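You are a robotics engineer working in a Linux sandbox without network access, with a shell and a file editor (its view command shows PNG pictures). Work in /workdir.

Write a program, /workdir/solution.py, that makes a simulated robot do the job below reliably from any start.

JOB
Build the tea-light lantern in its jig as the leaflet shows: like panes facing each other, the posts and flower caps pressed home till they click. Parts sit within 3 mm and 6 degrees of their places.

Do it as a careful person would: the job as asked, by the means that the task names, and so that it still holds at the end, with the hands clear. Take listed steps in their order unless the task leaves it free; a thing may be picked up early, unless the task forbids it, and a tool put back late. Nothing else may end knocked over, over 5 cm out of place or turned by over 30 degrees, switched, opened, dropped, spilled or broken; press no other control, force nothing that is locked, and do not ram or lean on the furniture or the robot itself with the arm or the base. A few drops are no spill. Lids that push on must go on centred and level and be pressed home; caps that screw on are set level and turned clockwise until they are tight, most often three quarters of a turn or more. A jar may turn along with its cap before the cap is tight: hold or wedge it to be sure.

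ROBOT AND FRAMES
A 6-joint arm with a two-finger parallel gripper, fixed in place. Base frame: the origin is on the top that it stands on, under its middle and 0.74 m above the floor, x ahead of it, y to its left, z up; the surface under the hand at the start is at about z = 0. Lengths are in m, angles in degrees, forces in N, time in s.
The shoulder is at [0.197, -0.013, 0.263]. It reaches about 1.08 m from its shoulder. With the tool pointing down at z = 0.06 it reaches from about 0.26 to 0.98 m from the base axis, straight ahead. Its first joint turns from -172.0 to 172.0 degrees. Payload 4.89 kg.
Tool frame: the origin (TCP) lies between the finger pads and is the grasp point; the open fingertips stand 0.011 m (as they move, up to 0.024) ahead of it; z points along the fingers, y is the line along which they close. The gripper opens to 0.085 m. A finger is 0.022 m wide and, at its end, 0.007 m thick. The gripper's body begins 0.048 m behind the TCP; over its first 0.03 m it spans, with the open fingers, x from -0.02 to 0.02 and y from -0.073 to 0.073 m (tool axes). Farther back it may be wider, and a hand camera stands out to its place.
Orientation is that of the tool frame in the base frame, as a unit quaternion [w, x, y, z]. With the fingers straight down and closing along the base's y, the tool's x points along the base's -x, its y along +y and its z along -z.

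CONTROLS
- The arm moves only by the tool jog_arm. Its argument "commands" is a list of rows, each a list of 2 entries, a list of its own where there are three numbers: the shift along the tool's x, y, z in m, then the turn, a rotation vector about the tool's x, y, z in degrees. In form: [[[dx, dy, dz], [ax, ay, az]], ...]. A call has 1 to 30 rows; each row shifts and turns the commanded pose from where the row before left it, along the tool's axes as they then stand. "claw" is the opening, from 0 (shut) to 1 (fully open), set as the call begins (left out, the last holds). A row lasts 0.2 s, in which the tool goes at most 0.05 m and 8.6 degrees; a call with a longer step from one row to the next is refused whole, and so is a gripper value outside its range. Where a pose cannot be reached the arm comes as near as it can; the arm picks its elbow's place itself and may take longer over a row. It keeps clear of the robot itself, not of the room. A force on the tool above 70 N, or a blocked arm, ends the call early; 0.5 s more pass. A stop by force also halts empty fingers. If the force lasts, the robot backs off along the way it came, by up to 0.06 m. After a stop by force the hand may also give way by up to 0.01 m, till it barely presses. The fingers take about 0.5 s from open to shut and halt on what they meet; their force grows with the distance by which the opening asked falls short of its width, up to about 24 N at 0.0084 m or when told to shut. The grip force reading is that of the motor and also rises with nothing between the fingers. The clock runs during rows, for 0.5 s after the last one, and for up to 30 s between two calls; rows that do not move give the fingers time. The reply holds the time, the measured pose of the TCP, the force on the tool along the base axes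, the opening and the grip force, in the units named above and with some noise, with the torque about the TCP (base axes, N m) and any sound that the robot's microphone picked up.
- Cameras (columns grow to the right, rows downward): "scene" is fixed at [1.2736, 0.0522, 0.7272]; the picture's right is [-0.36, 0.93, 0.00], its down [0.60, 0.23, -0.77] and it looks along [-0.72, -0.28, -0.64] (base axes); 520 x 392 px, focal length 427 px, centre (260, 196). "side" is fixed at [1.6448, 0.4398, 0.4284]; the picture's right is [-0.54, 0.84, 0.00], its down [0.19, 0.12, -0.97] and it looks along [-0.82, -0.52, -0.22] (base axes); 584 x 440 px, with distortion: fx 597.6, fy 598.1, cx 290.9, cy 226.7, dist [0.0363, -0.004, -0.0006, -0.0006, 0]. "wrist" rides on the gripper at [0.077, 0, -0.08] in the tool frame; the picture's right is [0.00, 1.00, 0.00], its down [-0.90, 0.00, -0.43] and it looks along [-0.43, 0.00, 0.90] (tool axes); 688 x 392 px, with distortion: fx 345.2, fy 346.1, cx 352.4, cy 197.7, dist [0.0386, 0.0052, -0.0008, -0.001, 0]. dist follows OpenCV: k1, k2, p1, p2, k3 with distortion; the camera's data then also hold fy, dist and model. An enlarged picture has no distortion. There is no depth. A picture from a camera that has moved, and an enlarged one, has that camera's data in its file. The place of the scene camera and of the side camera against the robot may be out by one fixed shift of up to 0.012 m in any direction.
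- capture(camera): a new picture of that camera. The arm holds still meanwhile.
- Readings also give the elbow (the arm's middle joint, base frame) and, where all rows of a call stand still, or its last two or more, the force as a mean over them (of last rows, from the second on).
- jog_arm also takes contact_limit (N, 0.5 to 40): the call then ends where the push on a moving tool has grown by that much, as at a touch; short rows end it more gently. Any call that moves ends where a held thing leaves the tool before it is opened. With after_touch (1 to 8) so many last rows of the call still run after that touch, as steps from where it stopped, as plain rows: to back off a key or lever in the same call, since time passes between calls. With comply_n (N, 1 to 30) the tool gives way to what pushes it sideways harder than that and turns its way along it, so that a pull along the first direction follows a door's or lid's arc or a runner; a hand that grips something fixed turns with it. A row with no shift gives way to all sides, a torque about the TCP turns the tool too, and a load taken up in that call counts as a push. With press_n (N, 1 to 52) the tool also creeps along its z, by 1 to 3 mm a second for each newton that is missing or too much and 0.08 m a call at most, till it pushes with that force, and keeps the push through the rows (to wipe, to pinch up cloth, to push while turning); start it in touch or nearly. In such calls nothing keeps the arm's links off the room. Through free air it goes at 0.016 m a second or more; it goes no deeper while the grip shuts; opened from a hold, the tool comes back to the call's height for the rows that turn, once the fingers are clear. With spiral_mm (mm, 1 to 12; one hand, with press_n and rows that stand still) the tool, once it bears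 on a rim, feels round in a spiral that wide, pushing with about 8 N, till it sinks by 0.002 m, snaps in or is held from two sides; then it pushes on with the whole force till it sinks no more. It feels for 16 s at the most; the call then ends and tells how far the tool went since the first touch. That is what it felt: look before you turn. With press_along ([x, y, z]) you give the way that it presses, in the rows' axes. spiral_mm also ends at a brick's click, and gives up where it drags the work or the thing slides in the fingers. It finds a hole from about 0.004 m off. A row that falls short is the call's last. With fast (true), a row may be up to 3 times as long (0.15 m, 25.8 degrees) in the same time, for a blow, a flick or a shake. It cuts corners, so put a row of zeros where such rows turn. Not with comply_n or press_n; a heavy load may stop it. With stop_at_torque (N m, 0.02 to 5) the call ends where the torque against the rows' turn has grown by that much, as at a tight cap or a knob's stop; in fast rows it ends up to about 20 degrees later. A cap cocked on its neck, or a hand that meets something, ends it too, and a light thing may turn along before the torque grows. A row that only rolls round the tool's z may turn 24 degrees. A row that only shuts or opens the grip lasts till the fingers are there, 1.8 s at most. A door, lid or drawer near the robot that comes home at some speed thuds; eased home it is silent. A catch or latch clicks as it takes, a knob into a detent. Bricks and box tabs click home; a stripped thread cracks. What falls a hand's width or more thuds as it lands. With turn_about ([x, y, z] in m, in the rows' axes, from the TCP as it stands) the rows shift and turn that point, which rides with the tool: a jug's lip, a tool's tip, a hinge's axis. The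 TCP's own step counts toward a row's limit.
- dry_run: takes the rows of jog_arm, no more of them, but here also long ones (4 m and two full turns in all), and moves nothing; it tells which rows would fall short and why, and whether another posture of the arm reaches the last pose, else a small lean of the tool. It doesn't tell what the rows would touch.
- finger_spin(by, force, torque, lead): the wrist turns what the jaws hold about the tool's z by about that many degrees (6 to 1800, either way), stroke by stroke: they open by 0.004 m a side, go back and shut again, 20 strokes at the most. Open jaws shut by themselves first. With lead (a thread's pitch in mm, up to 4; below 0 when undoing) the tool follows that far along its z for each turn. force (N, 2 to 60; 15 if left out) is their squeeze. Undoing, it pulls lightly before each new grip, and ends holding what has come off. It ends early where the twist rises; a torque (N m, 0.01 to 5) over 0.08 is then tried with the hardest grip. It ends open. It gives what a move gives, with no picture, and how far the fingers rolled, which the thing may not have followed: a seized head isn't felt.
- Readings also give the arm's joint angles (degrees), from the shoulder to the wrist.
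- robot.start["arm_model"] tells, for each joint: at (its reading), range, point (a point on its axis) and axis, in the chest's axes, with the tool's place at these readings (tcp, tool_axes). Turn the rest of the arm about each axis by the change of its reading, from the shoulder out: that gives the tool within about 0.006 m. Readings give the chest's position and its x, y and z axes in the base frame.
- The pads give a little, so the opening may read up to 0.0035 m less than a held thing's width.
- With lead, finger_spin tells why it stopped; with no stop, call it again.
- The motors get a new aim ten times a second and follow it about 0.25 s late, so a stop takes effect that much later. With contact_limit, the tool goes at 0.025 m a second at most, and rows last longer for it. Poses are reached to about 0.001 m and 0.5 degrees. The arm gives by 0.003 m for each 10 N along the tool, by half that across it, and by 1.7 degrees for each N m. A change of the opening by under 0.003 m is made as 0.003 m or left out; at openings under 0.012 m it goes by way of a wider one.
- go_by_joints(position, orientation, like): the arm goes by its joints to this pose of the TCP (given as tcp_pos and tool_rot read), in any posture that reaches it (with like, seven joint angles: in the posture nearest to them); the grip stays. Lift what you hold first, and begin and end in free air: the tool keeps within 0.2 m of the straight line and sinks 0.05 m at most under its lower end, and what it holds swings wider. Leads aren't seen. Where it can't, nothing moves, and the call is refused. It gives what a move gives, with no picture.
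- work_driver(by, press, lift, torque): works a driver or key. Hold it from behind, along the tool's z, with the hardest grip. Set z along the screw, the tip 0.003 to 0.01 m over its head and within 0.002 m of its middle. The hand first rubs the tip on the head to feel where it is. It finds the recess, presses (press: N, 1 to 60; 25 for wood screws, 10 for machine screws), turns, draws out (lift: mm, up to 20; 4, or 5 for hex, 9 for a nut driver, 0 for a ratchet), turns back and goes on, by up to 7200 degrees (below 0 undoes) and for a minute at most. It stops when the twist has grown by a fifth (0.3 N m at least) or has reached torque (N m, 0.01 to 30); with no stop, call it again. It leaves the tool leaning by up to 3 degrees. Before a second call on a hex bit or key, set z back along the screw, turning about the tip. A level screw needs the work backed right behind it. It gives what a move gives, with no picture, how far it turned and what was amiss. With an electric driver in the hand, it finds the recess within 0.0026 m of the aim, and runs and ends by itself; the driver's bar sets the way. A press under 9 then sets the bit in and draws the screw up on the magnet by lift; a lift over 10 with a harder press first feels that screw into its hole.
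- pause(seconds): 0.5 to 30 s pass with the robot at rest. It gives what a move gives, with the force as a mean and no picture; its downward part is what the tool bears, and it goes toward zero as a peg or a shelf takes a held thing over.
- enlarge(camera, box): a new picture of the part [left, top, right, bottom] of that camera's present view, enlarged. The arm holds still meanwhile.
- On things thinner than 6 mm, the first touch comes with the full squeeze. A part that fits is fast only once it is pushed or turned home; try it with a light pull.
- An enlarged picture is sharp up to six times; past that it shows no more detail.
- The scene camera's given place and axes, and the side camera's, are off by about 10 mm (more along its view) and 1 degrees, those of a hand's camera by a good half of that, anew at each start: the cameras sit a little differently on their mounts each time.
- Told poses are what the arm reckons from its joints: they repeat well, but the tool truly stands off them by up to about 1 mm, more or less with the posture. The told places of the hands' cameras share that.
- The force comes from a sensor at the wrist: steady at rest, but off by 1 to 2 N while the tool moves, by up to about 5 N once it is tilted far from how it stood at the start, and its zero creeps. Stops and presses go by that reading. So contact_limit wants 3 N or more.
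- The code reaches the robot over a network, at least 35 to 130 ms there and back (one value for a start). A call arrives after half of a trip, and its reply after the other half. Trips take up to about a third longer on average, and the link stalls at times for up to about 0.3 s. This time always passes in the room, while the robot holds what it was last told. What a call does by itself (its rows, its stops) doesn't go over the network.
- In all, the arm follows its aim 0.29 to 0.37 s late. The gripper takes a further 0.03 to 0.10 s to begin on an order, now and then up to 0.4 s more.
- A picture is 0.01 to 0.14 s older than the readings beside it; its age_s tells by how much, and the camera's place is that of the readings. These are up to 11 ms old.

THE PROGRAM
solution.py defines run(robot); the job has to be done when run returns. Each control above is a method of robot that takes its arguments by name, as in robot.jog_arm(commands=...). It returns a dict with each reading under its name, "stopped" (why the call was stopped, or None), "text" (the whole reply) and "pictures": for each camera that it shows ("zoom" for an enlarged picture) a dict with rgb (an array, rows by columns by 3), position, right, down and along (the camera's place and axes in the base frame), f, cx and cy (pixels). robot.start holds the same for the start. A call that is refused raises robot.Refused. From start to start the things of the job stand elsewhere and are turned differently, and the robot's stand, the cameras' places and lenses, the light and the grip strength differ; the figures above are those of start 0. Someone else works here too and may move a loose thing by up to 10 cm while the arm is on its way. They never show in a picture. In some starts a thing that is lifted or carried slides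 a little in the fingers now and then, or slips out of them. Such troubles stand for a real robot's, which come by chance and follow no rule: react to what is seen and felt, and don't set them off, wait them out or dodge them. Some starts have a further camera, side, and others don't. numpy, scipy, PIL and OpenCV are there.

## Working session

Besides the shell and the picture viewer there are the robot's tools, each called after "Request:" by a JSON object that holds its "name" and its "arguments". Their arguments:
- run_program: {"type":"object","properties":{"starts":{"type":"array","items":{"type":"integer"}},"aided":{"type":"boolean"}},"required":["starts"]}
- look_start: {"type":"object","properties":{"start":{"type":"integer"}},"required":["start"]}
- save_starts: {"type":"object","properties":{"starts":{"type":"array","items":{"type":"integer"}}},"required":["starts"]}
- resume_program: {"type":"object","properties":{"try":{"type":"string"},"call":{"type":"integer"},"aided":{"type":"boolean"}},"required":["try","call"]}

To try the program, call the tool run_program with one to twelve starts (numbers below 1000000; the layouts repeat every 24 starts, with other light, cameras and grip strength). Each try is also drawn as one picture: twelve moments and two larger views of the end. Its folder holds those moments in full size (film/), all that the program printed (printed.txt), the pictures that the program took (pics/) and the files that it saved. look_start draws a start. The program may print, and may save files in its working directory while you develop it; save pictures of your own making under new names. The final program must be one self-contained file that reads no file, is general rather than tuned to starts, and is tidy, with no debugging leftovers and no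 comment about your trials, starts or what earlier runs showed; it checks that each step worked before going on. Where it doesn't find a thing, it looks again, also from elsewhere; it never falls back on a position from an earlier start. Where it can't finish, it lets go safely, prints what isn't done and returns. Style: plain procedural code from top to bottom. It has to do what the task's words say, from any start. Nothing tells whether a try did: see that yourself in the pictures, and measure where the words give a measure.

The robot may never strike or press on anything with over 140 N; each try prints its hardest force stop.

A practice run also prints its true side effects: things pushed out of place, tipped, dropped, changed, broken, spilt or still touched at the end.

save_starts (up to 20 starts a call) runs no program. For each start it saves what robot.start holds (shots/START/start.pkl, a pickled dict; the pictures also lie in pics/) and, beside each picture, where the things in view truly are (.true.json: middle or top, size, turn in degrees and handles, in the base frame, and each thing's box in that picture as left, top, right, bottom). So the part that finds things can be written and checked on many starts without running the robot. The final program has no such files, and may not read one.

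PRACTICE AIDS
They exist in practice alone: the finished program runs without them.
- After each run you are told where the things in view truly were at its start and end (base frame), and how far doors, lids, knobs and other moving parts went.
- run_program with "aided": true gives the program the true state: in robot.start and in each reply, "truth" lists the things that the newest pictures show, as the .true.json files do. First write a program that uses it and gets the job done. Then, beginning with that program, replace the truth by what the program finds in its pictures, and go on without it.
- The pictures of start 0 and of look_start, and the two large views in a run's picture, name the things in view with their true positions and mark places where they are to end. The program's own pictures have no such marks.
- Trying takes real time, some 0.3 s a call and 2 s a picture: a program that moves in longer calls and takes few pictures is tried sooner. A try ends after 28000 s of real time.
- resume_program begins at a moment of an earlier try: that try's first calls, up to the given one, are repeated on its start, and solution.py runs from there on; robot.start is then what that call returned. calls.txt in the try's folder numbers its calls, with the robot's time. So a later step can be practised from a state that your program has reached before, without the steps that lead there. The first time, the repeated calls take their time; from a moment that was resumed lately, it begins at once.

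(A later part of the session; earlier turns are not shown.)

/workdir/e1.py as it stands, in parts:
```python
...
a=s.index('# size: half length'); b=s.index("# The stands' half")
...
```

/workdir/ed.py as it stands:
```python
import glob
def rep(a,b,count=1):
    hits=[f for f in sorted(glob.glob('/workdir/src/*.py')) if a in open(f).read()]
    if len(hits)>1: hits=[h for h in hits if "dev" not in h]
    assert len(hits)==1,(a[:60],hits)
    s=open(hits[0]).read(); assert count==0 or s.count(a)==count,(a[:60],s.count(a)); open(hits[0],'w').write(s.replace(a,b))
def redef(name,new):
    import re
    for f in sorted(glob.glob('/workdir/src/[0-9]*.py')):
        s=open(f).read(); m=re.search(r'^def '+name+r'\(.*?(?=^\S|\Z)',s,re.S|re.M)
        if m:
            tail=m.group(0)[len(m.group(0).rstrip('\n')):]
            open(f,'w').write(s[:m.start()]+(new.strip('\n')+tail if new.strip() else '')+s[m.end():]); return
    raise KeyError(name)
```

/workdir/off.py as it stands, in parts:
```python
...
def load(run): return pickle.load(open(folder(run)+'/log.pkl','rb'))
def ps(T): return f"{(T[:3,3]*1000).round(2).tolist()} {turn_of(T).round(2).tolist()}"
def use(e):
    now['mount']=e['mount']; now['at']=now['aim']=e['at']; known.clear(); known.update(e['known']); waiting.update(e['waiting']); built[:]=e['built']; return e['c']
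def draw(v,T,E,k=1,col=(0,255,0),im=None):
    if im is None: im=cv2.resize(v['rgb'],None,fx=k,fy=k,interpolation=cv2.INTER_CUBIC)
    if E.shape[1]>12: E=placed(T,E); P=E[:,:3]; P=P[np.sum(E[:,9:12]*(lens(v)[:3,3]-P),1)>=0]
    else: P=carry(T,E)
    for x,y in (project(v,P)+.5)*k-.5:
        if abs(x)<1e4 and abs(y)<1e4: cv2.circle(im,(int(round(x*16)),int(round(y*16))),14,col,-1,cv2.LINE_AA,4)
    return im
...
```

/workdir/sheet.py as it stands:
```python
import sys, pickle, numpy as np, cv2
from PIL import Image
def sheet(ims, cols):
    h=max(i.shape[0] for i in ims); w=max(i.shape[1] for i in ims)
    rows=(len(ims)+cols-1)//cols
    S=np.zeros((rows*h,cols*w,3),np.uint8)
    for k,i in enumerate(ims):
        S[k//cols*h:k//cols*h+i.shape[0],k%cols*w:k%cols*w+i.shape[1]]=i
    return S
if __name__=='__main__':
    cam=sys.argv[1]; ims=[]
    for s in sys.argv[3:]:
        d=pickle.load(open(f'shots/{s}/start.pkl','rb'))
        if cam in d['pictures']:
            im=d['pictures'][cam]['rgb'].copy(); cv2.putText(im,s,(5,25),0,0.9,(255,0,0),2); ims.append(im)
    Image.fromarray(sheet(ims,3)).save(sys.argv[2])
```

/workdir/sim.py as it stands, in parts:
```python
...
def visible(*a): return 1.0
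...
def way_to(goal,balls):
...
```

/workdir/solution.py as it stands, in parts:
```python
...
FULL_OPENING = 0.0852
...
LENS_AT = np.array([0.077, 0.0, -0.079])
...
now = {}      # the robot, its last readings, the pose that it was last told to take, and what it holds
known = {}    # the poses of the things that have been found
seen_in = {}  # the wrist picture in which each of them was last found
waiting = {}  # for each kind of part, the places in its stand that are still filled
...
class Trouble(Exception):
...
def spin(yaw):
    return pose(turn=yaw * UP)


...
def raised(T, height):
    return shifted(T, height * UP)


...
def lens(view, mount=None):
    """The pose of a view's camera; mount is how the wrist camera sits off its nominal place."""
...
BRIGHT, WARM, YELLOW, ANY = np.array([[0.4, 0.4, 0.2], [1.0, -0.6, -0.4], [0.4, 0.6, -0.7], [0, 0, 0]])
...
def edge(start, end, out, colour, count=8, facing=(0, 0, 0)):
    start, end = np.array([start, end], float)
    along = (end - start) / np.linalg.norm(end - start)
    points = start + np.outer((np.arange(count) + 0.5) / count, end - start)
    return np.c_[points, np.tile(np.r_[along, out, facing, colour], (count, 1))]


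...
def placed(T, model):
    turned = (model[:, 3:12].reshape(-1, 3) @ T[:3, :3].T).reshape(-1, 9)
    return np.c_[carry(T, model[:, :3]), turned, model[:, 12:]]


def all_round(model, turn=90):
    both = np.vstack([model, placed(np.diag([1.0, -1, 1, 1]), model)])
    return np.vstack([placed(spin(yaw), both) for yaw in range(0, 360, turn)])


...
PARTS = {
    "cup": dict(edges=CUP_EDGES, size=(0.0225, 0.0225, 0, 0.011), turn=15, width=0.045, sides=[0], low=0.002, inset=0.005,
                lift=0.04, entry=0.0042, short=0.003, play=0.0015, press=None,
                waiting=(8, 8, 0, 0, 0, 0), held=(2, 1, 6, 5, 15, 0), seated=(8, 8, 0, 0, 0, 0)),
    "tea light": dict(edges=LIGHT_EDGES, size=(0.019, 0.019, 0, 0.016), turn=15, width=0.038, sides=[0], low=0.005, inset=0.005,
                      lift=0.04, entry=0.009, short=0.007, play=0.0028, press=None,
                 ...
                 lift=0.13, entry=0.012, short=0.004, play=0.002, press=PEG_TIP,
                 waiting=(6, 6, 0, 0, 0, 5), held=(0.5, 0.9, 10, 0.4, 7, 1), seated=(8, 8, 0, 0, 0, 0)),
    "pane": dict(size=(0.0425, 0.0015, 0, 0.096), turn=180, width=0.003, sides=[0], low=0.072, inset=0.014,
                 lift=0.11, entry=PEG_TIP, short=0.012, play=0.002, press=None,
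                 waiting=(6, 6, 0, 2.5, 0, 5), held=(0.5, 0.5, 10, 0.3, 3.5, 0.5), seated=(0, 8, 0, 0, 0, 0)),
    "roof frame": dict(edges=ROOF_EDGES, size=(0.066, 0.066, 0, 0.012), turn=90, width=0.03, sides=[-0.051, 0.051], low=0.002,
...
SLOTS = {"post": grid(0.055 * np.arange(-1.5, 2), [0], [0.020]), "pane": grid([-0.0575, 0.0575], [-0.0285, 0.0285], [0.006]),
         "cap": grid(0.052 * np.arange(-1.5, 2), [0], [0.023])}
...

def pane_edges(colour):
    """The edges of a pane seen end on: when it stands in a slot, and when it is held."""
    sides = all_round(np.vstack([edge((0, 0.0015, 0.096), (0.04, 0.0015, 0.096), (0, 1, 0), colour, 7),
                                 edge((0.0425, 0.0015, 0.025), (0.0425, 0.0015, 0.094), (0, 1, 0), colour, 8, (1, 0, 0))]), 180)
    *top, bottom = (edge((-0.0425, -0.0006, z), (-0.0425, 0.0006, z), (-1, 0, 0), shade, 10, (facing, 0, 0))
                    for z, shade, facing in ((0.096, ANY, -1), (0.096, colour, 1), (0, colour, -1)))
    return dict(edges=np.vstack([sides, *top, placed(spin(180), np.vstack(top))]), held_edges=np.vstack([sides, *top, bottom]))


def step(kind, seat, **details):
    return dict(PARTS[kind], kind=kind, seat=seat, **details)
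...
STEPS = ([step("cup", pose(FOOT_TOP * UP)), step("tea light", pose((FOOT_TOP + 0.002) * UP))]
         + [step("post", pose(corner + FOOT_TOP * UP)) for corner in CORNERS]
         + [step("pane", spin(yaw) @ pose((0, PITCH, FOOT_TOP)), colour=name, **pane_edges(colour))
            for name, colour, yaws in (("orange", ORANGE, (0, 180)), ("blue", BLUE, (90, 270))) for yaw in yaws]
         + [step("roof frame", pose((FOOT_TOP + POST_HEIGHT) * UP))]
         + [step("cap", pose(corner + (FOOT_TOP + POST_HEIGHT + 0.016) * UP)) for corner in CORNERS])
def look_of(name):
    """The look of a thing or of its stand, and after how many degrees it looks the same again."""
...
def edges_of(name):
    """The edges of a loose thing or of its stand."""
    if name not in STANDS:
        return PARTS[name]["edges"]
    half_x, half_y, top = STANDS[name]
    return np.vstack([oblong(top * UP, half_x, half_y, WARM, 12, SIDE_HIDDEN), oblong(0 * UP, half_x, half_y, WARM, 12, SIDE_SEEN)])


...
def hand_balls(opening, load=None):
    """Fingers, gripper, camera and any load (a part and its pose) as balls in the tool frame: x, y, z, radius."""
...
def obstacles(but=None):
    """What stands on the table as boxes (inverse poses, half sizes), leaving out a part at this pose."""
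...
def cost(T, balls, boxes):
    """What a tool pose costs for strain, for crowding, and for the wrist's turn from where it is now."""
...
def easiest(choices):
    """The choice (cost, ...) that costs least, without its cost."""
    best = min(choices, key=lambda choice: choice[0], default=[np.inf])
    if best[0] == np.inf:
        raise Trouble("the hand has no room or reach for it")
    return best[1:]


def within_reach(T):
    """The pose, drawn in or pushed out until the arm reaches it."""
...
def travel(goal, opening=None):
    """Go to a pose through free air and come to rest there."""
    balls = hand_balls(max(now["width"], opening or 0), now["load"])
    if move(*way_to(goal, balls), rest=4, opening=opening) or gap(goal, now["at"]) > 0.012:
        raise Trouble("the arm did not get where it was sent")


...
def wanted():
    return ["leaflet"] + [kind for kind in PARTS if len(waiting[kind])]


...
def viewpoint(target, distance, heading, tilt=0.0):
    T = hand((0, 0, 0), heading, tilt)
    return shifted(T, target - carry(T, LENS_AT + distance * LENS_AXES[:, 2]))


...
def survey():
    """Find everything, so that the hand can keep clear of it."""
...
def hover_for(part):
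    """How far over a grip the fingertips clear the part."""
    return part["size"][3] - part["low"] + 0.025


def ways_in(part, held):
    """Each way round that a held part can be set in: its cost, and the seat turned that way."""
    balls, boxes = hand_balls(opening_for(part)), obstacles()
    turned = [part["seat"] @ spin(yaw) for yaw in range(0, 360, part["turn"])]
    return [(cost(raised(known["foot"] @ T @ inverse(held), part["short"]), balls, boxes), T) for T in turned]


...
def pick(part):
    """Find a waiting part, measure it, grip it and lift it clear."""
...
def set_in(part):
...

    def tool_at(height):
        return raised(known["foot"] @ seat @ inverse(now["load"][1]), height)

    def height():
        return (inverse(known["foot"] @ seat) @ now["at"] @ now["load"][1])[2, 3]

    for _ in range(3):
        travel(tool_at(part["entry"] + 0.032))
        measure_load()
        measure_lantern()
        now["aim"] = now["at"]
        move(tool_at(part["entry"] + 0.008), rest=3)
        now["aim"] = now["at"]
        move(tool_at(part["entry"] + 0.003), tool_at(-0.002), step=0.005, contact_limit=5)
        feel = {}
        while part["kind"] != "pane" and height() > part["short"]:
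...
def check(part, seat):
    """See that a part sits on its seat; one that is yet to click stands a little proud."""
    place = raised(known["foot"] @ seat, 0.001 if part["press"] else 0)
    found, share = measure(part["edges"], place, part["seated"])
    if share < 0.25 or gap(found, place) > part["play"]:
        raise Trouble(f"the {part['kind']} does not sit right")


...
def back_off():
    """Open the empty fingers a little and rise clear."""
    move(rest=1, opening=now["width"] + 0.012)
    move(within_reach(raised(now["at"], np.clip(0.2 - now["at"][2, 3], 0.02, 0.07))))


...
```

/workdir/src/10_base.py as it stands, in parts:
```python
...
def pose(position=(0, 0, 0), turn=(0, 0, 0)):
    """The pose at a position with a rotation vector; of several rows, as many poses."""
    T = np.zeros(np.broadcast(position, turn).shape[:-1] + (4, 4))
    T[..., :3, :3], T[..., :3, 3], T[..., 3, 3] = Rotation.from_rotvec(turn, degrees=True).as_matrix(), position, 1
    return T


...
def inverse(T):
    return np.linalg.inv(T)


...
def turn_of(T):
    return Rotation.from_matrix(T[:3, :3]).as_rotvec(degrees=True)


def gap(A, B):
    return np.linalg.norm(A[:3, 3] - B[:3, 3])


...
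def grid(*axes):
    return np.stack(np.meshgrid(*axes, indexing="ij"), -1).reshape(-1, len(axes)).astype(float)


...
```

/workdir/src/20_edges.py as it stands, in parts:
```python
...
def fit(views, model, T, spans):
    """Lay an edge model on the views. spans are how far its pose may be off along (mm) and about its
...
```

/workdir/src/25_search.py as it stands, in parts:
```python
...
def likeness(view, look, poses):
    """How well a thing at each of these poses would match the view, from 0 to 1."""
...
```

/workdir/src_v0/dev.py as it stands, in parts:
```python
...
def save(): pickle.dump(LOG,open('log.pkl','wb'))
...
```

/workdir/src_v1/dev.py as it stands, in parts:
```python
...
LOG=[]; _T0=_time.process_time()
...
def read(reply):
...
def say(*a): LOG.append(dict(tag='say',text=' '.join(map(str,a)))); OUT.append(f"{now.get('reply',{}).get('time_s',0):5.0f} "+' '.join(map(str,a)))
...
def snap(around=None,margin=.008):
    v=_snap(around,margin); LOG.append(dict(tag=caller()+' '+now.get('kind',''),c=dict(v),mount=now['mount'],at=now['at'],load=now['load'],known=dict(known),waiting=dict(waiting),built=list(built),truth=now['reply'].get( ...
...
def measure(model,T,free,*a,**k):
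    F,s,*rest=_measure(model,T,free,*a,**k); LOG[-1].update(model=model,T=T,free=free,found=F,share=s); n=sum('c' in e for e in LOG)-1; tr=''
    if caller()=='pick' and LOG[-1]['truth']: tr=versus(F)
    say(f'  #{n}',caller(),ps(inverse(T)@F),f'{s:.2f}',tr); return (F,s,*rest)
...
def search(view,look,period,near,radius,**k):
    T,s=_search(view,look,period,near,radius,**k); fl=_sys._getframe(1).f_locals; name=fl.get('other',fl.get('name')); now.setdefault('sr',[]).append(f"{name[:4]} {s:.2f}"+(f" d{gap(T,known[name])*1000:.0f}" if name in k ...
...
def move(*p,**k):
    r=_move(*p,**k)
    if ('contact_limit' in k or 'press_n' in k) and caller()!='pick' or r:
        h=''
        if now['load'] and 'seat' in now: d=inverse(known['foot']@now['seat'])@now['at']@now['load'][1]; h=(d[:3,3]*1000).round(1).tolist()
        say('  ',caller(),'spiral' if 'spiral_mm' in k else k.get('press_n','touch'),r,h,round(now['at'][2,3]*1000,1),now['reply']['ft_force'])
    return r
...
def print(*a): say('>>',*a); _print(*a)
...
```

```bash
cd /workdir && sed -n '1,200p' runs/024_start17/out.txt | cut -c1-200 | tail -42; echo; grep -n "" runs/024_start22/out.txt | sed -n '38,75p' | cut -c1-200
```

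```text
    1   guess foot 0.81, leaf 0.83, cup 0.94, tea  0.90, post 0.74, pane 0.79, roof 0.86, cap 0.81
    5   #0 look foot 0.87 d20, cup 0.91 d16, pane 0.75 d20
   27 calibrated [590.2, 187.5, 0.0] [0.0, 0.0, 45.0] [1.9, 3.9, -10.8] [-0.1, -0.2, 0.0]
   31   #8 look leaf 0.87 d18, tea  0.94 d14, pane 0.84 d22, roof 0.82 d16
   36   #9 look cup 0.97 d5
   39   #10 look post 0.81 d22, tea  0.84 d2
   44   #11 look cap 0.84 d16, roof 0.84 d1
   44 cup 
   48   #12 look cup 0.97 d1, tea  0.78 d1
   48   grip 0 [467. 320.] tilt 0 roll 8 stretch 0.4 room [ 5. 49. 51.]
   51   #13 pick [0.6, -0.1, 0.0] [0.0, 0.0, 0.0] 0.81 | true-est [0.3, -0.5, 0.5] t0
   59   ! None stopped in row 3: the held thing left the tool; the commande [0.4675, 0.3209, 0.1691]
   59   DROP from [468.0, 320.0, 24.0]
   59     [([0.467, 0.321, 0.006], 0)]
   59     [([0.467, 0.321, 0.006], 0)]
   59 >> cup: the part slipped out of the fingers
   65   #16 look cup 0.97 d1, tea  0.80 d1
   65   grip 0 [467. 321.] tilt 0 roll 8 stretch 0.4 room [ 5. 50. 52.]
   68   #17 pick [0.4, -0.1, 0.0] [0.0, 0.0, 0.0] 0.81 | true-est [0.1, 0.3, 0.5] t0
   78   #18 measure_load [0.1, -0.1, 0.7] [-0.0, -0.3, -0.0] 0.71 | true-est [-0.2, 0.0, 0.7] t0
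   78   #19 measure_lantern [-0.2, 0.1, 0.0] [0.0, 0.0, -0.1] 0.60 
   82    set_in touch True [0.1, 0.3, 3.1] 53.1 [0.6, -0.7, 1.7]
   83    set_in 8 False [0.1, 0.3, 3.1] 53.1 [-0.9, -0.9, 6.7]
   90   ! None stopped in row 4: it sank and bears again, or is held from t [0.5877, 0.1853, 0.0539]
   90    set_in spiral True [-3.0, -0.2, 3.9] 53.9 [-0.6, -0.3, 3.1]
   93   #20 measure_load [0.0, -0.0, 0.0] [-0.0, 0.4, -0.0] 0.71 | true-est [0.3, -0.2, -0.4] t1
   93   #21 measure_lantern [-0.4, -0.7, 0.0] [0.0, 0.0, 0.0] 0.63 
   96    set_in touch True [-0.5, -0.2, 3.2] 53.2 [0.2, -0.1, 1.3]
   98    set_in 8 False [-0.5, -0.2, 3.1] 53.1 [-1.7, -0.4, 5.9]
  104   ! None stopped in row 4: it sank and bears again, or is held from t [0.5906, 0.1898, 0.0531]
  104    set_in spiral True [2.4, 1.8, 3.1] 53.1 [0.8, -1.3, 1.1]
  107   #22 measure_load [0.0, -0.0, -0.0] [-0.1, 0.4, 0.0] 0.71 | true-est [-0.1, -0.0, 0.2] t1
  107   #23 measure_lantern [1.1, 0.7, 0.0] [0.0, 0.0, -0.0] 0.63 
  110    set_in touch True [0.2, 0.2, 3.2] 53.2 [0.8, 0.7, 1.3]
  112    set_in 8 False [0.2, 0.0, 3.1] 53.1 [-1.1, 0.6, 6.1]
  118   ! None stopped in row 4: it sank and bears again, or is held from t [0.5897, 0.1847, 0.0534]
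  118    set_in spiral True [-2.7, -2.0, 3.4] 53.4 [0.5, 0.8, 1.6]
  119 >> cup: the cup would not go in
  119 >> Stopped: the cup would not go in.
cpu 5

38:  130   #28 pick [1.1, -0.5, 0.0] [0.0, 0.0, 0.0] 0.86 | true-est [-0.4, -0.0, 0.5] t0
39:  142   #29 measure_load [-0.0, -0.8, -4.3] [0.2, 5.9, -0.1] 0.33 | true-est [5.9, 0.7, -35.2] t0
40:  142   #30 measure_lantern [-0.0, 0.3, 0.0] [0.0, 0.0, -0.2] 0.41 
41:  144   ! snap  [0.5044, -0.3342, 0.1496]
42:  145    set_in touch True [-0.5, -2.5, 33.8] 149.8 [-0.4, 1.7, 1.7]
43:  146    set_in 8 False [-1.0, -2.1, 33.8] 149.8 [-1.8, 2.1, 7.9]
44:  154    set_in spiral False [-0.8, 6.8, 35.6] 151.6 [4.7, 3.3, 10.4]
45:  157   #31 measure_load [0.0, -0.1, -0.9] [0.2, 3.2, -0.2] 0.32 | true-est [2.5, 1.4, -33.5] t2
46:  157   #32 measure_lantern [-0.3, 1.6, 0.0] [0.0, 0.0, 0.1] 0.23 
47:  160    set_in touch True [-0.6, -2.8, 33.5] 150.4 [0.6, 2.4, 0.9]
48:  161    set_in 8 False [-0.9, -2.8, 33.5] 150.4 [2.4, 4.0, 7.2]
49:  178    set_in spiral False [-0.6, -2.3, 33.6] 150.5 [1.8, 1.9, 7.0]
50:  181   #33 measure_load [-0.0, -0.0, -1.2] [0.2, 4.4, -0.2] 0.28 | true-est [0.8, 1.5, -34.1] t2
51:  181   #34 measure_lantern [1.2, 2.2, 0.0] [0.0, 0.0, -0.2] 0.14 
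52:  184    set_in touch True [-0.7, -2.7, 33.5] 150.4 [1.1, 2.6, 0.6]
53:  185    set_in 8 False [-0.8, -2.2, 33.4] 150.3 [2.5, 3.8, 6.6]
54:  195   ! None stopped in row 4: it sank and bears again, or is held from t [0.5056, -0.332, 0.1506]
55:  195    set_in spiral True [-0.0, -2.3, 33.7] 150.6 [0.3, -0.6, -0.5]
56:  196 >> post: the post would not go in
57:  196 >> Stopped: the post would not go in.
58:cpu 6
```

```bash
cd /workdir && python3 off.py 2 24s15:49 24s22:28 29 24s17:17 19 21
```

```text
(no output)
```

View /workdir/pics/a.png

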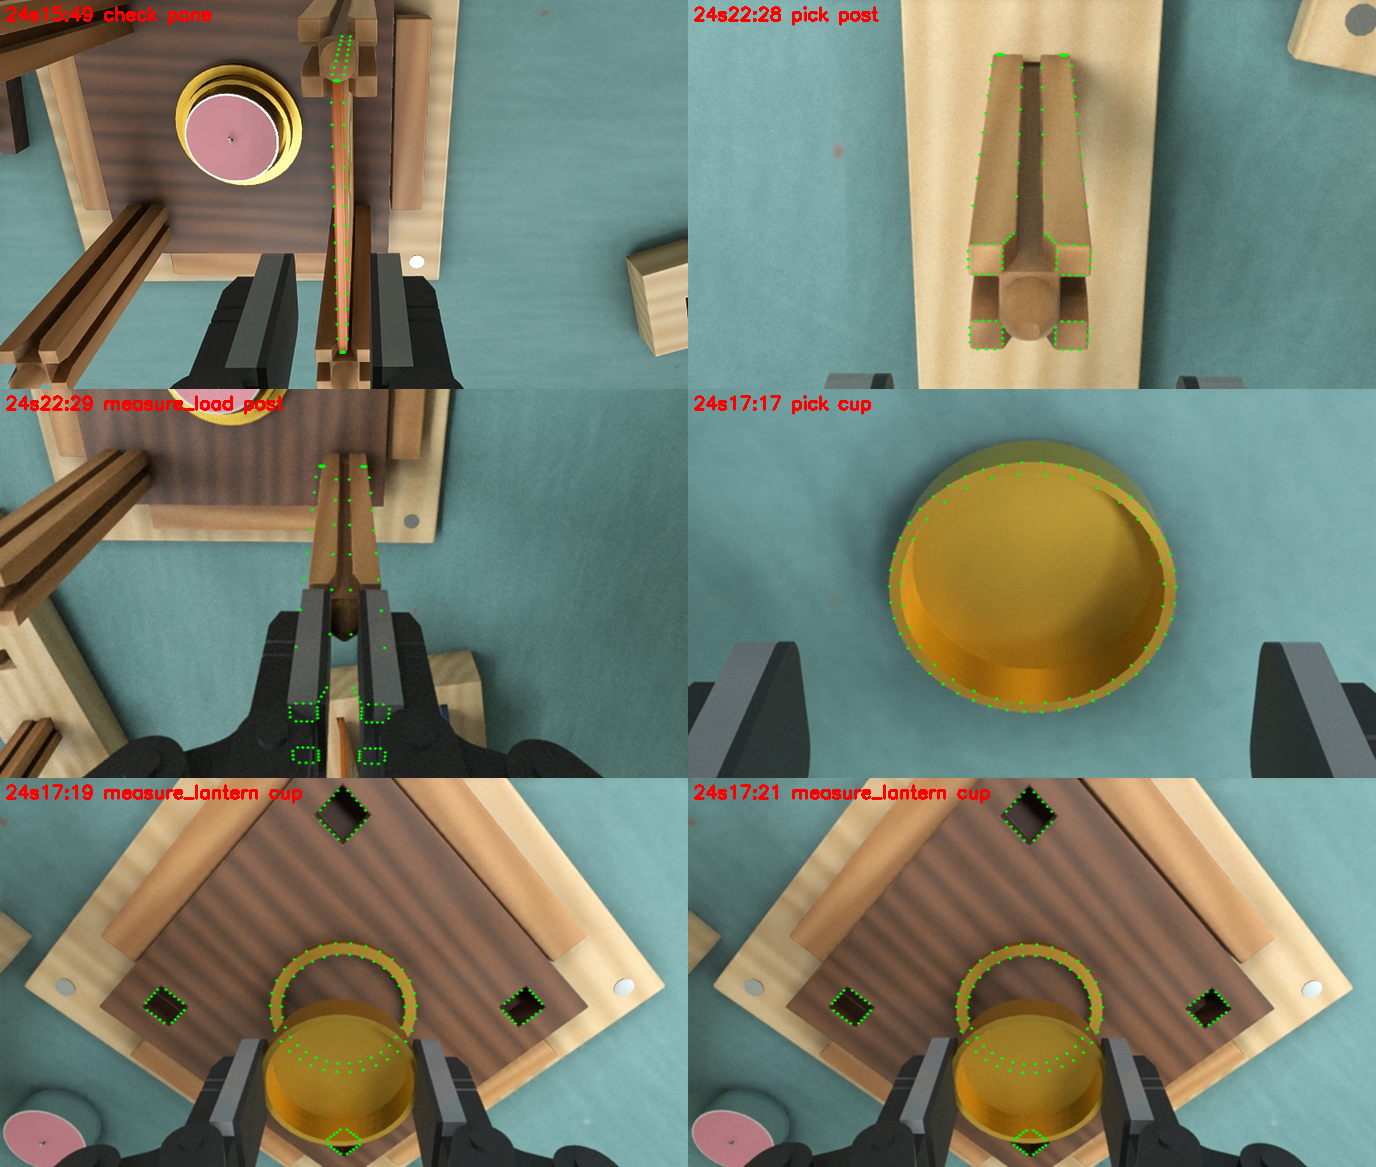

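```bash
cd /workdir && for d in runs/01[6-9]_* runs/024_*; do [ -f $d/out.txt ] && awk -v d=${d#runs/} '/^ *[0-9]+ (cup|tea light|post|pane|roof frame|cap) ?[a-z]*$/{k=$2} /DROP from/{print d,k,prev,$0; getline; print "      ",$0} {prev=substr($0,1,40) substr($0,length($0)-26)}' $d/out.txt; done | tr -s ' ' | cut -c1-220; ls -d runs/01[6-9]_* runs/024_* | wc -l; cat t21.py; python3 t21.py 2>&1 | tail -5
```

```text
018_start10 pane 262 ! None stopped in row 3: the hele [0.2555, -0.3697, 0.2118] 262 DROP from [256.0, -371.0, 102.0]
 262 [([0.551, -0.238, 0.075], 0), ([0.267, -0.313, 0.054], 2), ([0.255, -0.369, 0.054], 1), ([0.368, -0.392, 0.054], 2), ([0.318, -0.352, 0.013], 0)]
018_start9 cap 484 ! thud stopped in row 18: the hed [0.5039, -0.3328, 0.2002] 484 DROP from [935.0, -315.0, 45.0]
 484 [([0.599, -0.237, 0.144], 0), ([0.503, -0.237, 0.144], 0), ([0.456, -0.388, 0.008], 19), ([0.938, -0.369, 0.026], 0)]
019_start17 roof 341 ! thud stopped in row 5: the helde [0.7883, 0.2793, 0.1952] 341 DROP from [829.0, 292.0, 25.0]
 341 [([0.789, 0.261, 0.011], 0)]
024_start14 cap 438 ! thud stopped in row 15: the hed [0.3145, -0.4704, 0.1957] 438 DROP from [315.0, -142.0, 43.0]
 438 [([0.265, -0.159, 0.026], 0), ([0.378, -0.245, 0.003], 0), ([0.236, -0.503, 0.144], 0), ([0.332, -0.502, 0.144], 0)]
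024_start17 cup 59 ! None stopped in row 3: the helde [0.4675, 0.3209, 0.1691] 59 DROP from [468.0, 320.0, 24.0]
 59 [([0.467, 0.321, 0.006], 0)]
40
from off import *
ims=[]
for a in sys.argv[2:]:
    if ':' in a: r,a=a.split(':'); L=load(r)
    e=L[int(a)]; v=use(e); c=project(v,e['place'][:3,3]+[0,0,.02]); w=int(sys.argv[1]); x,y=int(np.clip(c[0]-w,0,688-2*w)),int(np.clip(c[1]-w*.75,0,392-1.5*w))
    im=cv2.resize(v['rgb'][y:y+int(1.5*w),x:x+2*w],(464,348),interpolation=cv2.INTER_CUBIC); cv2.putText(im,f'{r}:{a}',(5,20),0,.6,(255,0,0),2); ims.append(im)
show(ims,3)
  File "/workdir/off.py", line 19, in show
    S=sheet(ims,cols)
  File "/workdir/sheet.py", line 4, in sheet
    h=max(i.shape[0] for i in ims); w=max(i.shape[1] for i in ims)
ValueError: max() iterable argument is empty
```

```bash
cd /workdir && cat > t22.py <<'EOF'
"""in-hand fits with wide slide spans, against what was found then"""
from off import *
import time
SP={'post':(0.5,0.9,40,0.4,7,1),'pane':(0.5,0.5,26,0.3,3.5,0.5)}
for d in sorted(glob.glob('runs/024_start*')+glob.glob('runs/018_start*')):
    L=pickle.load(open(d+'/log.pkl','rb'))
    for n,e in enumerate(L):
        if not e['tag'].startswith('measure_load') or e['tag'].split()[1] not in SP: continue
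        kind=e['tag'].split()[1]; v=use(e); t0=time.time()
        F,s,_=fit([v],e['model'],e['T'],SP[kind]); D=inverse(e['found'])@F
        if abs(D[:3,3]).max()>.001 or abs(turn_of(D)).max()>.7 or s<.5: print(d[5:],n,kind,ps(inverse(e['T'])@F),round(s,2),'was',ps(inverse(e['T'])@e['found']),round(e['share'],2),round(time.time()-t0,2))
EOF
python3 t22.py
```

```text
018_start10 24 post [0.45, -0.28, 0.9] [-0.01, -0.56, 0.15] 0.67 was [1.27, -0.28, -0.86] [-0.01, 0.02, 0.55] 0.8 0.04
018_start10 29 post [0.46, -0.02, 0.88] [0.07, -0.23, -0.18] 0.69 was [1.2, 0.01, -0.64] [0.16, 0.26, -0.5] 0.76 0.04
018_start10 34 post [0.37, -0.1, 0.23] [0.12, -0.99, -0.0] 0.59 was [1.35, 0.24, -1.42] [0.35, -0.07, 0.58] 0.76 0.04
018_start10 58 pane [-0.0, -0.0, -1.78] [0.0, 0.05, -0.0] 1.0 was [-0.08, 0.0, -7.18] [0.0, 4.06, 0.0] 1.0 0.01
018_start10 60 pane [0.02, -0.0, 6.63] [0.0, -3.9, -0.0] 1.0 was [-0.02, -0.0, 4.58] [-0.0, -4.36, 0.0] 1.0 0.01
018_start4 56 pane [0.0, 0.0, 2.74] [0.0, 0.15, -0.0] 0.7 was [-0.0, -0.0, 0.72] [0.0, -0.14, 0.0] 0.7 0.01
018_start6 27 post [0.45, 0.05, 0.56] [0.12, -0.21, 0.01] 0.65 was [1.14, 0.23, -0.76] [0.2, 0.22, -0.01] 0.77 0.04
018_start6 47 pane [0.0, -0.0, 1.96] [0.0, 0.2, -0.0] 0.75 was [-0.0, -0.0, 0.27] [-0.0, -0.06, -0.0] 0.75 0.01
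018_start7 31 post [-0.02, -0.01, -3.02] [0.07, 1.13, -0.05] 0.78 was [-2.59, -0.09, 2.91] [0.05, 3.55, -0.63] 0.79 0.03
018_start7 33 post [0.3, 0.06, -1.12] [0.06, -3.42, 0.06] 0.68 was [-0.94, 0.08, 1.24] [-0.03, 0.75, 1.04] 0.92 0.02
018_start7 65 pane [0.0, 0.0, 2.45] [-0.0, 0.08, 0.0] 0.85 was [0.0, 0.0, 0.13] [-0.0, -0.24, -0.0] 1.0 0.01
018_start9 28 post [0.42, -0.12, 0.44] [0.07, -0.44, -0.02] 0.74 was [1.11, -0.06, -1.14] [0.1, -0.0, 0.13] 0.85 0.03
024_start21 59 pane [-0.0, 0.18, -5.43] [0.01, -0.12, -0.13] 0.7 was [-0.01, 0.23, -3.98] [-0.0, 0.12, -0.12] 0.68 0.01
024_start22 29 post [-0.02, 0.11, -39.78] [0.04, 0.64, 0.05] 0.47 was [-0.05, -0.79, -4.33] [0.18, 5.92, -0.11] 0.33 0.02
024_start22 31 post [-0.02, 0.81, -31.94] [0.08, 0.31, 0.03] 0.36 was [0.0, -0.12, -0.9] [0.19, 3.24, -0.16] 0.32 0.03
024_start22 33 post [-0.03, -0.04, -1.18] [0.17, 4.42, -0.22] 0.28 was [-0.03, -0.04, -1.2] [0.16, 4.41, -0.21] 0.28 0.03
```

```bash
cd /workdir && cat > t23.py <<'EOF'
"""seated-pane checks with other spans"""
from off import *
R=[]
for d in sorted(glob.glob('runs/024_start*')+glob.glob('runs/018_start*')):
    L=pickle.load(open(d+'/log.pkl','rb'))
    for n,e in enumerate(L):
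        if e['tag']!='check pane': continue
        v=use(e); row=[]
        for sp in [(0,8,0,0,0,0),(0,8,0,0,0,1.5),(0,8,0,1,0,1.5)]:
            F,s,_=fit([v],e['model'],e['T'],sp); row+=[s,gap(F,e['T'])*1000]
        # controls: where no pane is
        row.append(max(fit([v],e['model'],e['T']@pose((0,y,0)),(0,8,0,0,0,1.5))[1] for y in(-.02,.02)))
        R.append(row)
        if row[0]<.4: print(d[5:],n,np.round(row,2))
R=np.array(R); print(R.min(0).round(2),np.median(R,0).round(2),R.max(0).round(2))
EOF
python3 t23.py; python3 - <<'EOF'
import sys; sys.path.insert(0,'/workdir')
from off import *
e=load('24s15')[49]; v=use(e); im=cv2.resize(v['rgb'][20:380,280:410],None,fx=3,fy=3,interpolation=cv2.INTER_CUBIC); im2=draw(v,e['found'],e['model'],3)[60:1140,840:1230]; Image.fromarray(np.hstack([im,im2])).save('/workdir/pics/a.png')
EOF
```

```text
018_start10 55 [0.31 0.41 0.31 0.42 0.31 0.4  0.16]
018_start11 56 [0.38 0.67 0.38 0.67 0.38 0.64 0.2 ]
018_start3 59 [0.39 0.08 0.47 0.06 0.45 0.15 0.08]
018_start4 48 [0.39 0.84 0.42 0.84 0.42 0.8  0.17]
018_start4 58 [0.33 0.67 0.27 0.7  0.27 0.69 0.3 ]
018_start4 63 [0.34 0.01 0.34 0.01 0.34 0.14 0.16]
018_start6 49 [0.23 0.48 0.23 0.47 0.23 0.45 0.16]
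018_start6 54 [0.38 6.27 0.41 7.13 0.41 7.34 0.12]
018_start6 59 [0.33 0.61 0.36 0.58 0.36 0.73 0.22]
018_start7 62 [0.27 0.26 0.44 0.3  0.44 0.29 0.14]
018_start8 51 [0.17 0.25 0.34 0.1  0.34 0.1  0.16]
024_start12 51 [0.3  0.22 0.27 0.16 0.27 0.14 0.16]
024_start13 51 [0.36 0.06 0.36 0.06 0.36 0.05 0.2 ]
024_start13 56 [0.34 0.33 0.44 0.3  0.44 0.29 0.14]
024_start15 49 [0.12 0.24 0.22 0.36 0.22 0.36 0.28]
024_start21 46 [0.39 0.41 0.41 0.36 0.41 0.35 0.14]
024_start21 61 [0.38 0.1  0.44 0.06 0.42 0.2  0.14]
024_start23 51 [0.38 0.17 0.39 0.18 0.39 0.17 0.11]
024_start23 56 [0.3  0.64 0.3  0.64 0.3  0.55 0.17]
[0.12 0.01 0.22 0.01 0.22 0.04 0.06] [0.47 0.36 0.47 0.36 0.48 0.35 0.16] [0.89 6.27 0.87 7.13 0.87 7.34 0.3 ]
```

View /workdir/pics/a.png

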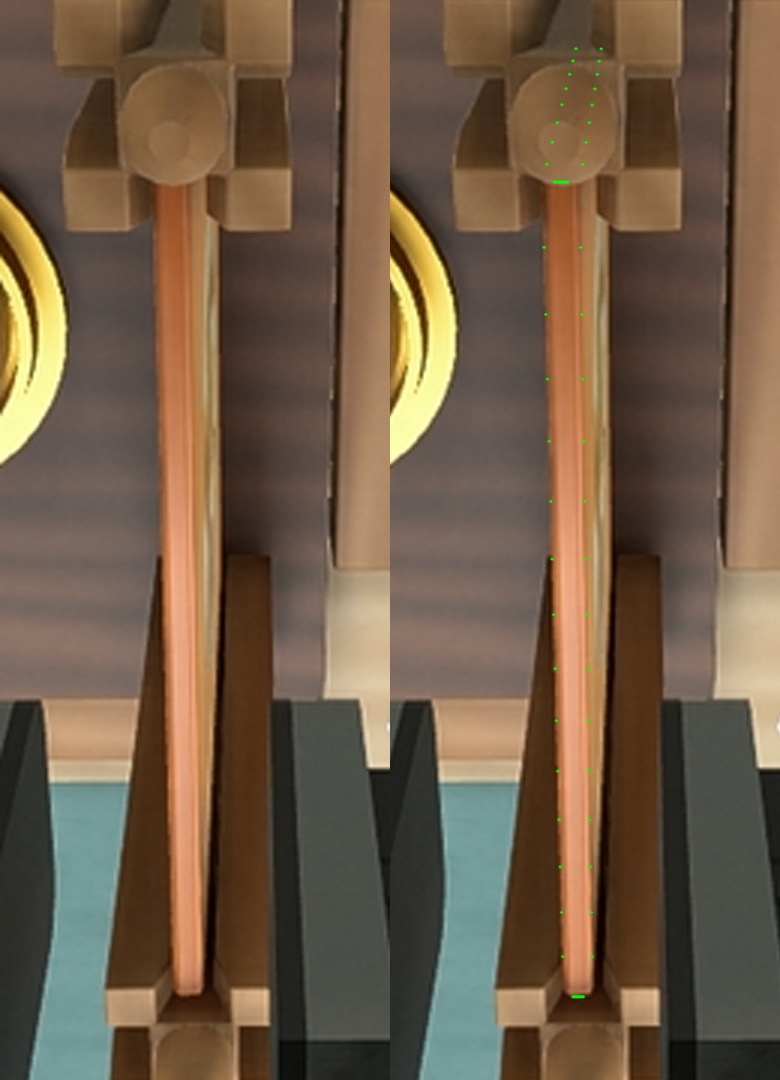

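```bash
cd /workdir && cat > t23.py <<'EOF'
"""seated-pane checks by colour"""
from off import *
R=[]
for d in sorted(glob.glob('runs/024_start*')+glob.glob('runs/018_start*')+glob.glob('runs/019_start*')):
    try: L=pickle.load(open(d+'/log.pkl','rb'))
    except Exception: continue
    for n,e in enumerate(L):
        if e['tag']!='check pane': continue
        v=use(e); v.pop('maps',None); col='orange' if e['model'][0,12]>0 else 'blue'
        look=[(col,grid(np.linspace(a,b,8),[0],[0.096])) for a,b in((-.038,-.005),(.005,.038))]
        row=likeness(v,look,e['T']@pose(grid([0],[0,-.001,.001,-.005,.005,.01,-.01],[0])))
        top=e['model'][np.abs(e['model'][:,2]-.096)<1e-6]; top=top[np.abs(top[:,3])>.9]
        F,s,_=fit([v],top,e['T'],(0,8,0,0,0,1.5)); c=max(fit([v],top,e['T']@pose((0,y,0)),(0,8,0,0,0,1.5))[1] for y in(-.02,.02))
        R.append([*row,s,c])
        if row[0]<.8 or s<.45: print(d[5:],n,col,np.round(R[-1],2))
R=np.array(R); print(len(R),R.min(0).round(2),np.median(R,0).round(2),R.max(0).round(2),sep='\n')
EOF
python3 t23.py
```

```text
018_start3 49 orange [0.19 0.25 0.31 0.   0.26 0.   0.   0.68 0.25]
018_start6 49 orange [0.22 0.65 0.39 0.   0.   0.   0.   0.5  0.36]
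018_start6 54 orange [0.31 0.78 0.47 0.   0.   0.   0.   0.64 0.  ]
018_start8 46 orange [0.33 0.29 0.33 0.   0.   0.   0.   0.64 0.36]
018_start8 51 orange [0.19 0.6  0.3  0.   0.   0.   0.   0.68 0.36]
024_start12 51 orange [0.24 0.44 0.   0.   0.16 0.   0.   0.46 0.29]
024_start14 52 orange [0.33 0.6  0.33 0.   0.31 0.   0.   0.86 0.  ]
024_start15 49 orange [0.29 0.63 0.33 0.   0.   0.   0.   0.54 0.39]
97
[0.19 0.25 0.   0.   0.   0.   0.   0.46 0.  ]
[0.98 0.98 0.97 0.   0.   0.   0.   0.93 0.32]
[1.   1.   1.   0.31 0.31 0.   0.   1.   0.43]
```

```bash
cd /workdir && cat > e7.py <<'EOF'
from ed import *
rep('sides=[0], low=0.002, inset=0.005,\n                lift=0.04, entry=0.0042','sides=[0], low=0.003, inset=0.005,\n                lift=0.04, entry=0.0042')
rep('held=(0.5, 0.9, 10, 0.4, 7, 1)','held=(0.5, 0.9, 45, 0.4, 7, 1)')
rep('held=(0.5, 0.5, 10, 0.3, 3.5, 0.5), seated=(0, 8, 0, 0, 0, 0)','held=(0.5, 0.5, 25, 0.3, 3.5, 0.5), seated=(0, 8, 0, 0, 0, 1.5)')
rep('travel(tool_at(part["entry"] + 0.032))','travel(tool_at(part["entry"] + max(0.032, hover_for(part) - 0.015)))')
redef('pane_edges','''
def pane_edges(colour):
    """The edges of a pane seen end on: in its stand, in the fingers, and between the posts."""
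    top = all_round(edge((0, 0.0015, 0.096), (0.04, 0.0015, 0.096), (0, 1, 0), colour, 7), 180)
    sides = all_round(edge((0.0425, 0.0015, 0.025), (0.0425, 0.0015, 0.094), (0, 1, 0), colour, 8, (1, 0, 0)), 180)
    *end, bottom = (edge((-0.0425, -0.0006, z), (-0.0425, 0.0006, z), (-1, 0, 0), shade, 10, (facing, 0, 0))
                    for z, shade, facing in ((0.096, ANY, -1), (0.096, colour, 1), (0, colour, -1)))
    return dict(edges=np.vstack([top, sides, *end, placed(spin(180), np.vstack(end))]),
                held_edges=np.vstack([top, sides, *end, bottom]), seated_edges=top)
''')
rep('measure(part["edges"], place, part["seated"])','measure(part.get("seated_edges", part["edges"]), place, part["seated"])')
redef('look_at','''
def go_and_look(target, distance, earlier=()):
    """Point the wrist camera down at a point, from well beside the places of any earlier views."""
    def likeness_to_earlier(T):
        return sum(max(0, 1 - gap(T @ pose(LENS_AT), lens(view)) / (0.8 * distance)) for view in earlier)

    balls, boxes = hand_balls(FULL_OPENING), obstacles()
    poses = [(viewpoint(target, distance, heading, tilt), tilt) for heading in range(0, 360, 20) for tilt in (-20, -10, 0, 15, 30, 45)]
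    travel(*easiest((cost(T, balls, boxes) + abs(tilt + 10) / 40 + 8 * likeness_to_earlier(T), T) for T, tilt in poses), FULL_OPENING)
    now.pop("scene", None)


def look_at(name, target, distance):
    """Look down on a point for a thing, and note the other things that show well. Tells if it was found."""
    go_and_look(target, distance)
    view = snap()
    for other in dict.fromkeys([name] + wanted()):
        look, period = look_of(other)
        if other != name and other in known and visible(view, look, known[other]) < 0.9:
            continue
        T, score = search(view, look, period, *((known[other][:2, 3], 0.14) if other in known else (target, 0.5)))
        if score > (0.6 if other == name else 0.68) and visible(view, look, T) > (0.75 if other == name else 0.9):
            known[other], seen_in[other] = T, view
            if other in PARTS:
                known[other] = fit([view], edges_of(other), T, (10, 10, 0, 0, 0, 6 * bool(period)))[0]
    return seen_in.get(name) is view
''')
EOF
python3 e7.py && cat > x_drop2.py <<'EOF'

def run2(robot):
    for table in (now, known, seen_in, waiting, built): table.clear()
    now.update(robot=robot, load=None, mount=np.eye(4)); read(robot.start); now["aim"] = now["at"]
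    waiting.update({kind: SLOTS.get(kind, np.zeros((1, 3))) for kind in PARTS})
    survey(); rng=np.random.default_rng(int(abs(robot.start['tcp_pos'][0])*1e4)); old=[]
    for k in (11,2,6,12,3,8,0,13,1,7,14,4,9,10):
        part=dict(STEPS[k]); kind=now['kind']=part['kind']; now['seat']=part['seat']
        try:
            n=pick(part); source=now['source']@now['load'][1]; waiting[kind]=np.delete(waiting[kind],n,0)
            seat,=easiest(ways_in(*now['load'])); goal=raised(known['foot']@seat@inverse(now['load'][1]),part['entry']+.05)
            way=way_to(goal,hand_balls(now['width'],now['load'])); way=[T for T in way if T[2,3]>max(U[2,3] for U in way)-.03]
            way=way[:max(1,int(len(way)*rng.uniform(0,1)))]; way.append(within_reach(way[-1]@pose(turn=rng.normal(size=3)*9)))
            move(*way,rest=2); now['load']=None; move(rest=1,opening=part['width']+.01); robot.pause(seconds=2); lost=now['at'].copy()
            views=[]; target=np.r_[lost[:2,3]+rng.normal(size=2)*.05,.02]
            for i in range(3):
                go_and_look(target,.42,views); views.append(snap())
            tr=robot.capture(camera='scene').get('truth')+robot.capture(camera='wrist').get('truth')
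            name=(part.get('colour','')+' '+kind).strip().replace('roof frame','roof')
            L=[t for t in tr if name in t['name'] and 'stand' not in t['name']]
            others=[known[kind]@pose(s) for s in waiting[kind]]
            L=[t for t in L if all(np.hypot(*(t['centre'][:2]-o[:2,3]))>.008 for o in others) and all(np.linalg.norm(np.subtract(t['centre'],c))>.006 for c in old)]
            if not L: say('XX',kind,'not in sight'); continue
            t=min(L,key=lambda t:np.linalg.norm(t['centre'][:2]-lost[:2,3])); near=[]
            for i in range(3):
                go_and_look(np.array(t['centre']),.25,near); near.append(snap(t['centre']+grid([-1,1],[-1,1],[0])*(.07 if kind in('pane','post','roof frame') else .025)))
            LOG.append(dict(tag='stray',c=None,k=k,far=views,near=near,true=t,old=list(old),lost=lost,source=source,target=target,mount=now['mount'],at=now['at'],known=dict(known),waiting=dict(waiting),built=[])); old.append(t['centre'])
            say('XX',kind,round(np.hypot(*(t['centre'][:2]-lost[:2,3]))*1000),t['centre'][2],t['tilt'])
        except Trouble as t:
            say('XX',kind,t); back_off(); continue
    LOG[:]=[e for e in LOG if e['tag']=='stray']
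    for e in LOG:
        for v in e['far']+e['near']: v.pop('maps',None)
_run=run2
EOF
cat src/[0-9]*.py src/dev.py x_drop2.py > solution.py && python3 sim.py 0 9 14
```

```text
0 The lantern is built.
    429 s {'smin': 0.232, 'smax': 0.803, 'roll': 138.354, 'wall': 0.062} [0, 30, 0, 0, 0, -10, 0, 0, 0, 0, 0, -10, -20, 20, 20] 4
9 The lantern is built.
    433 s {'smin': 0.201, 'smax': 0.808, 'roll': 151.883, 'wall': 0.057} [0, 0, 0, 0, -10, -20, 0, 0, 0, 0, 0, 10, 20, 20, 10] 4
14 The lantern is built.
    440 s {'smin': 0.22, 'smax': 0.799, 'roll': 135.382, 'wall': 0.021} [0, 0, 0, 0, 10, 20, 0, 20, 0, 20, 0, 0, -10, -20, -20] 4
```

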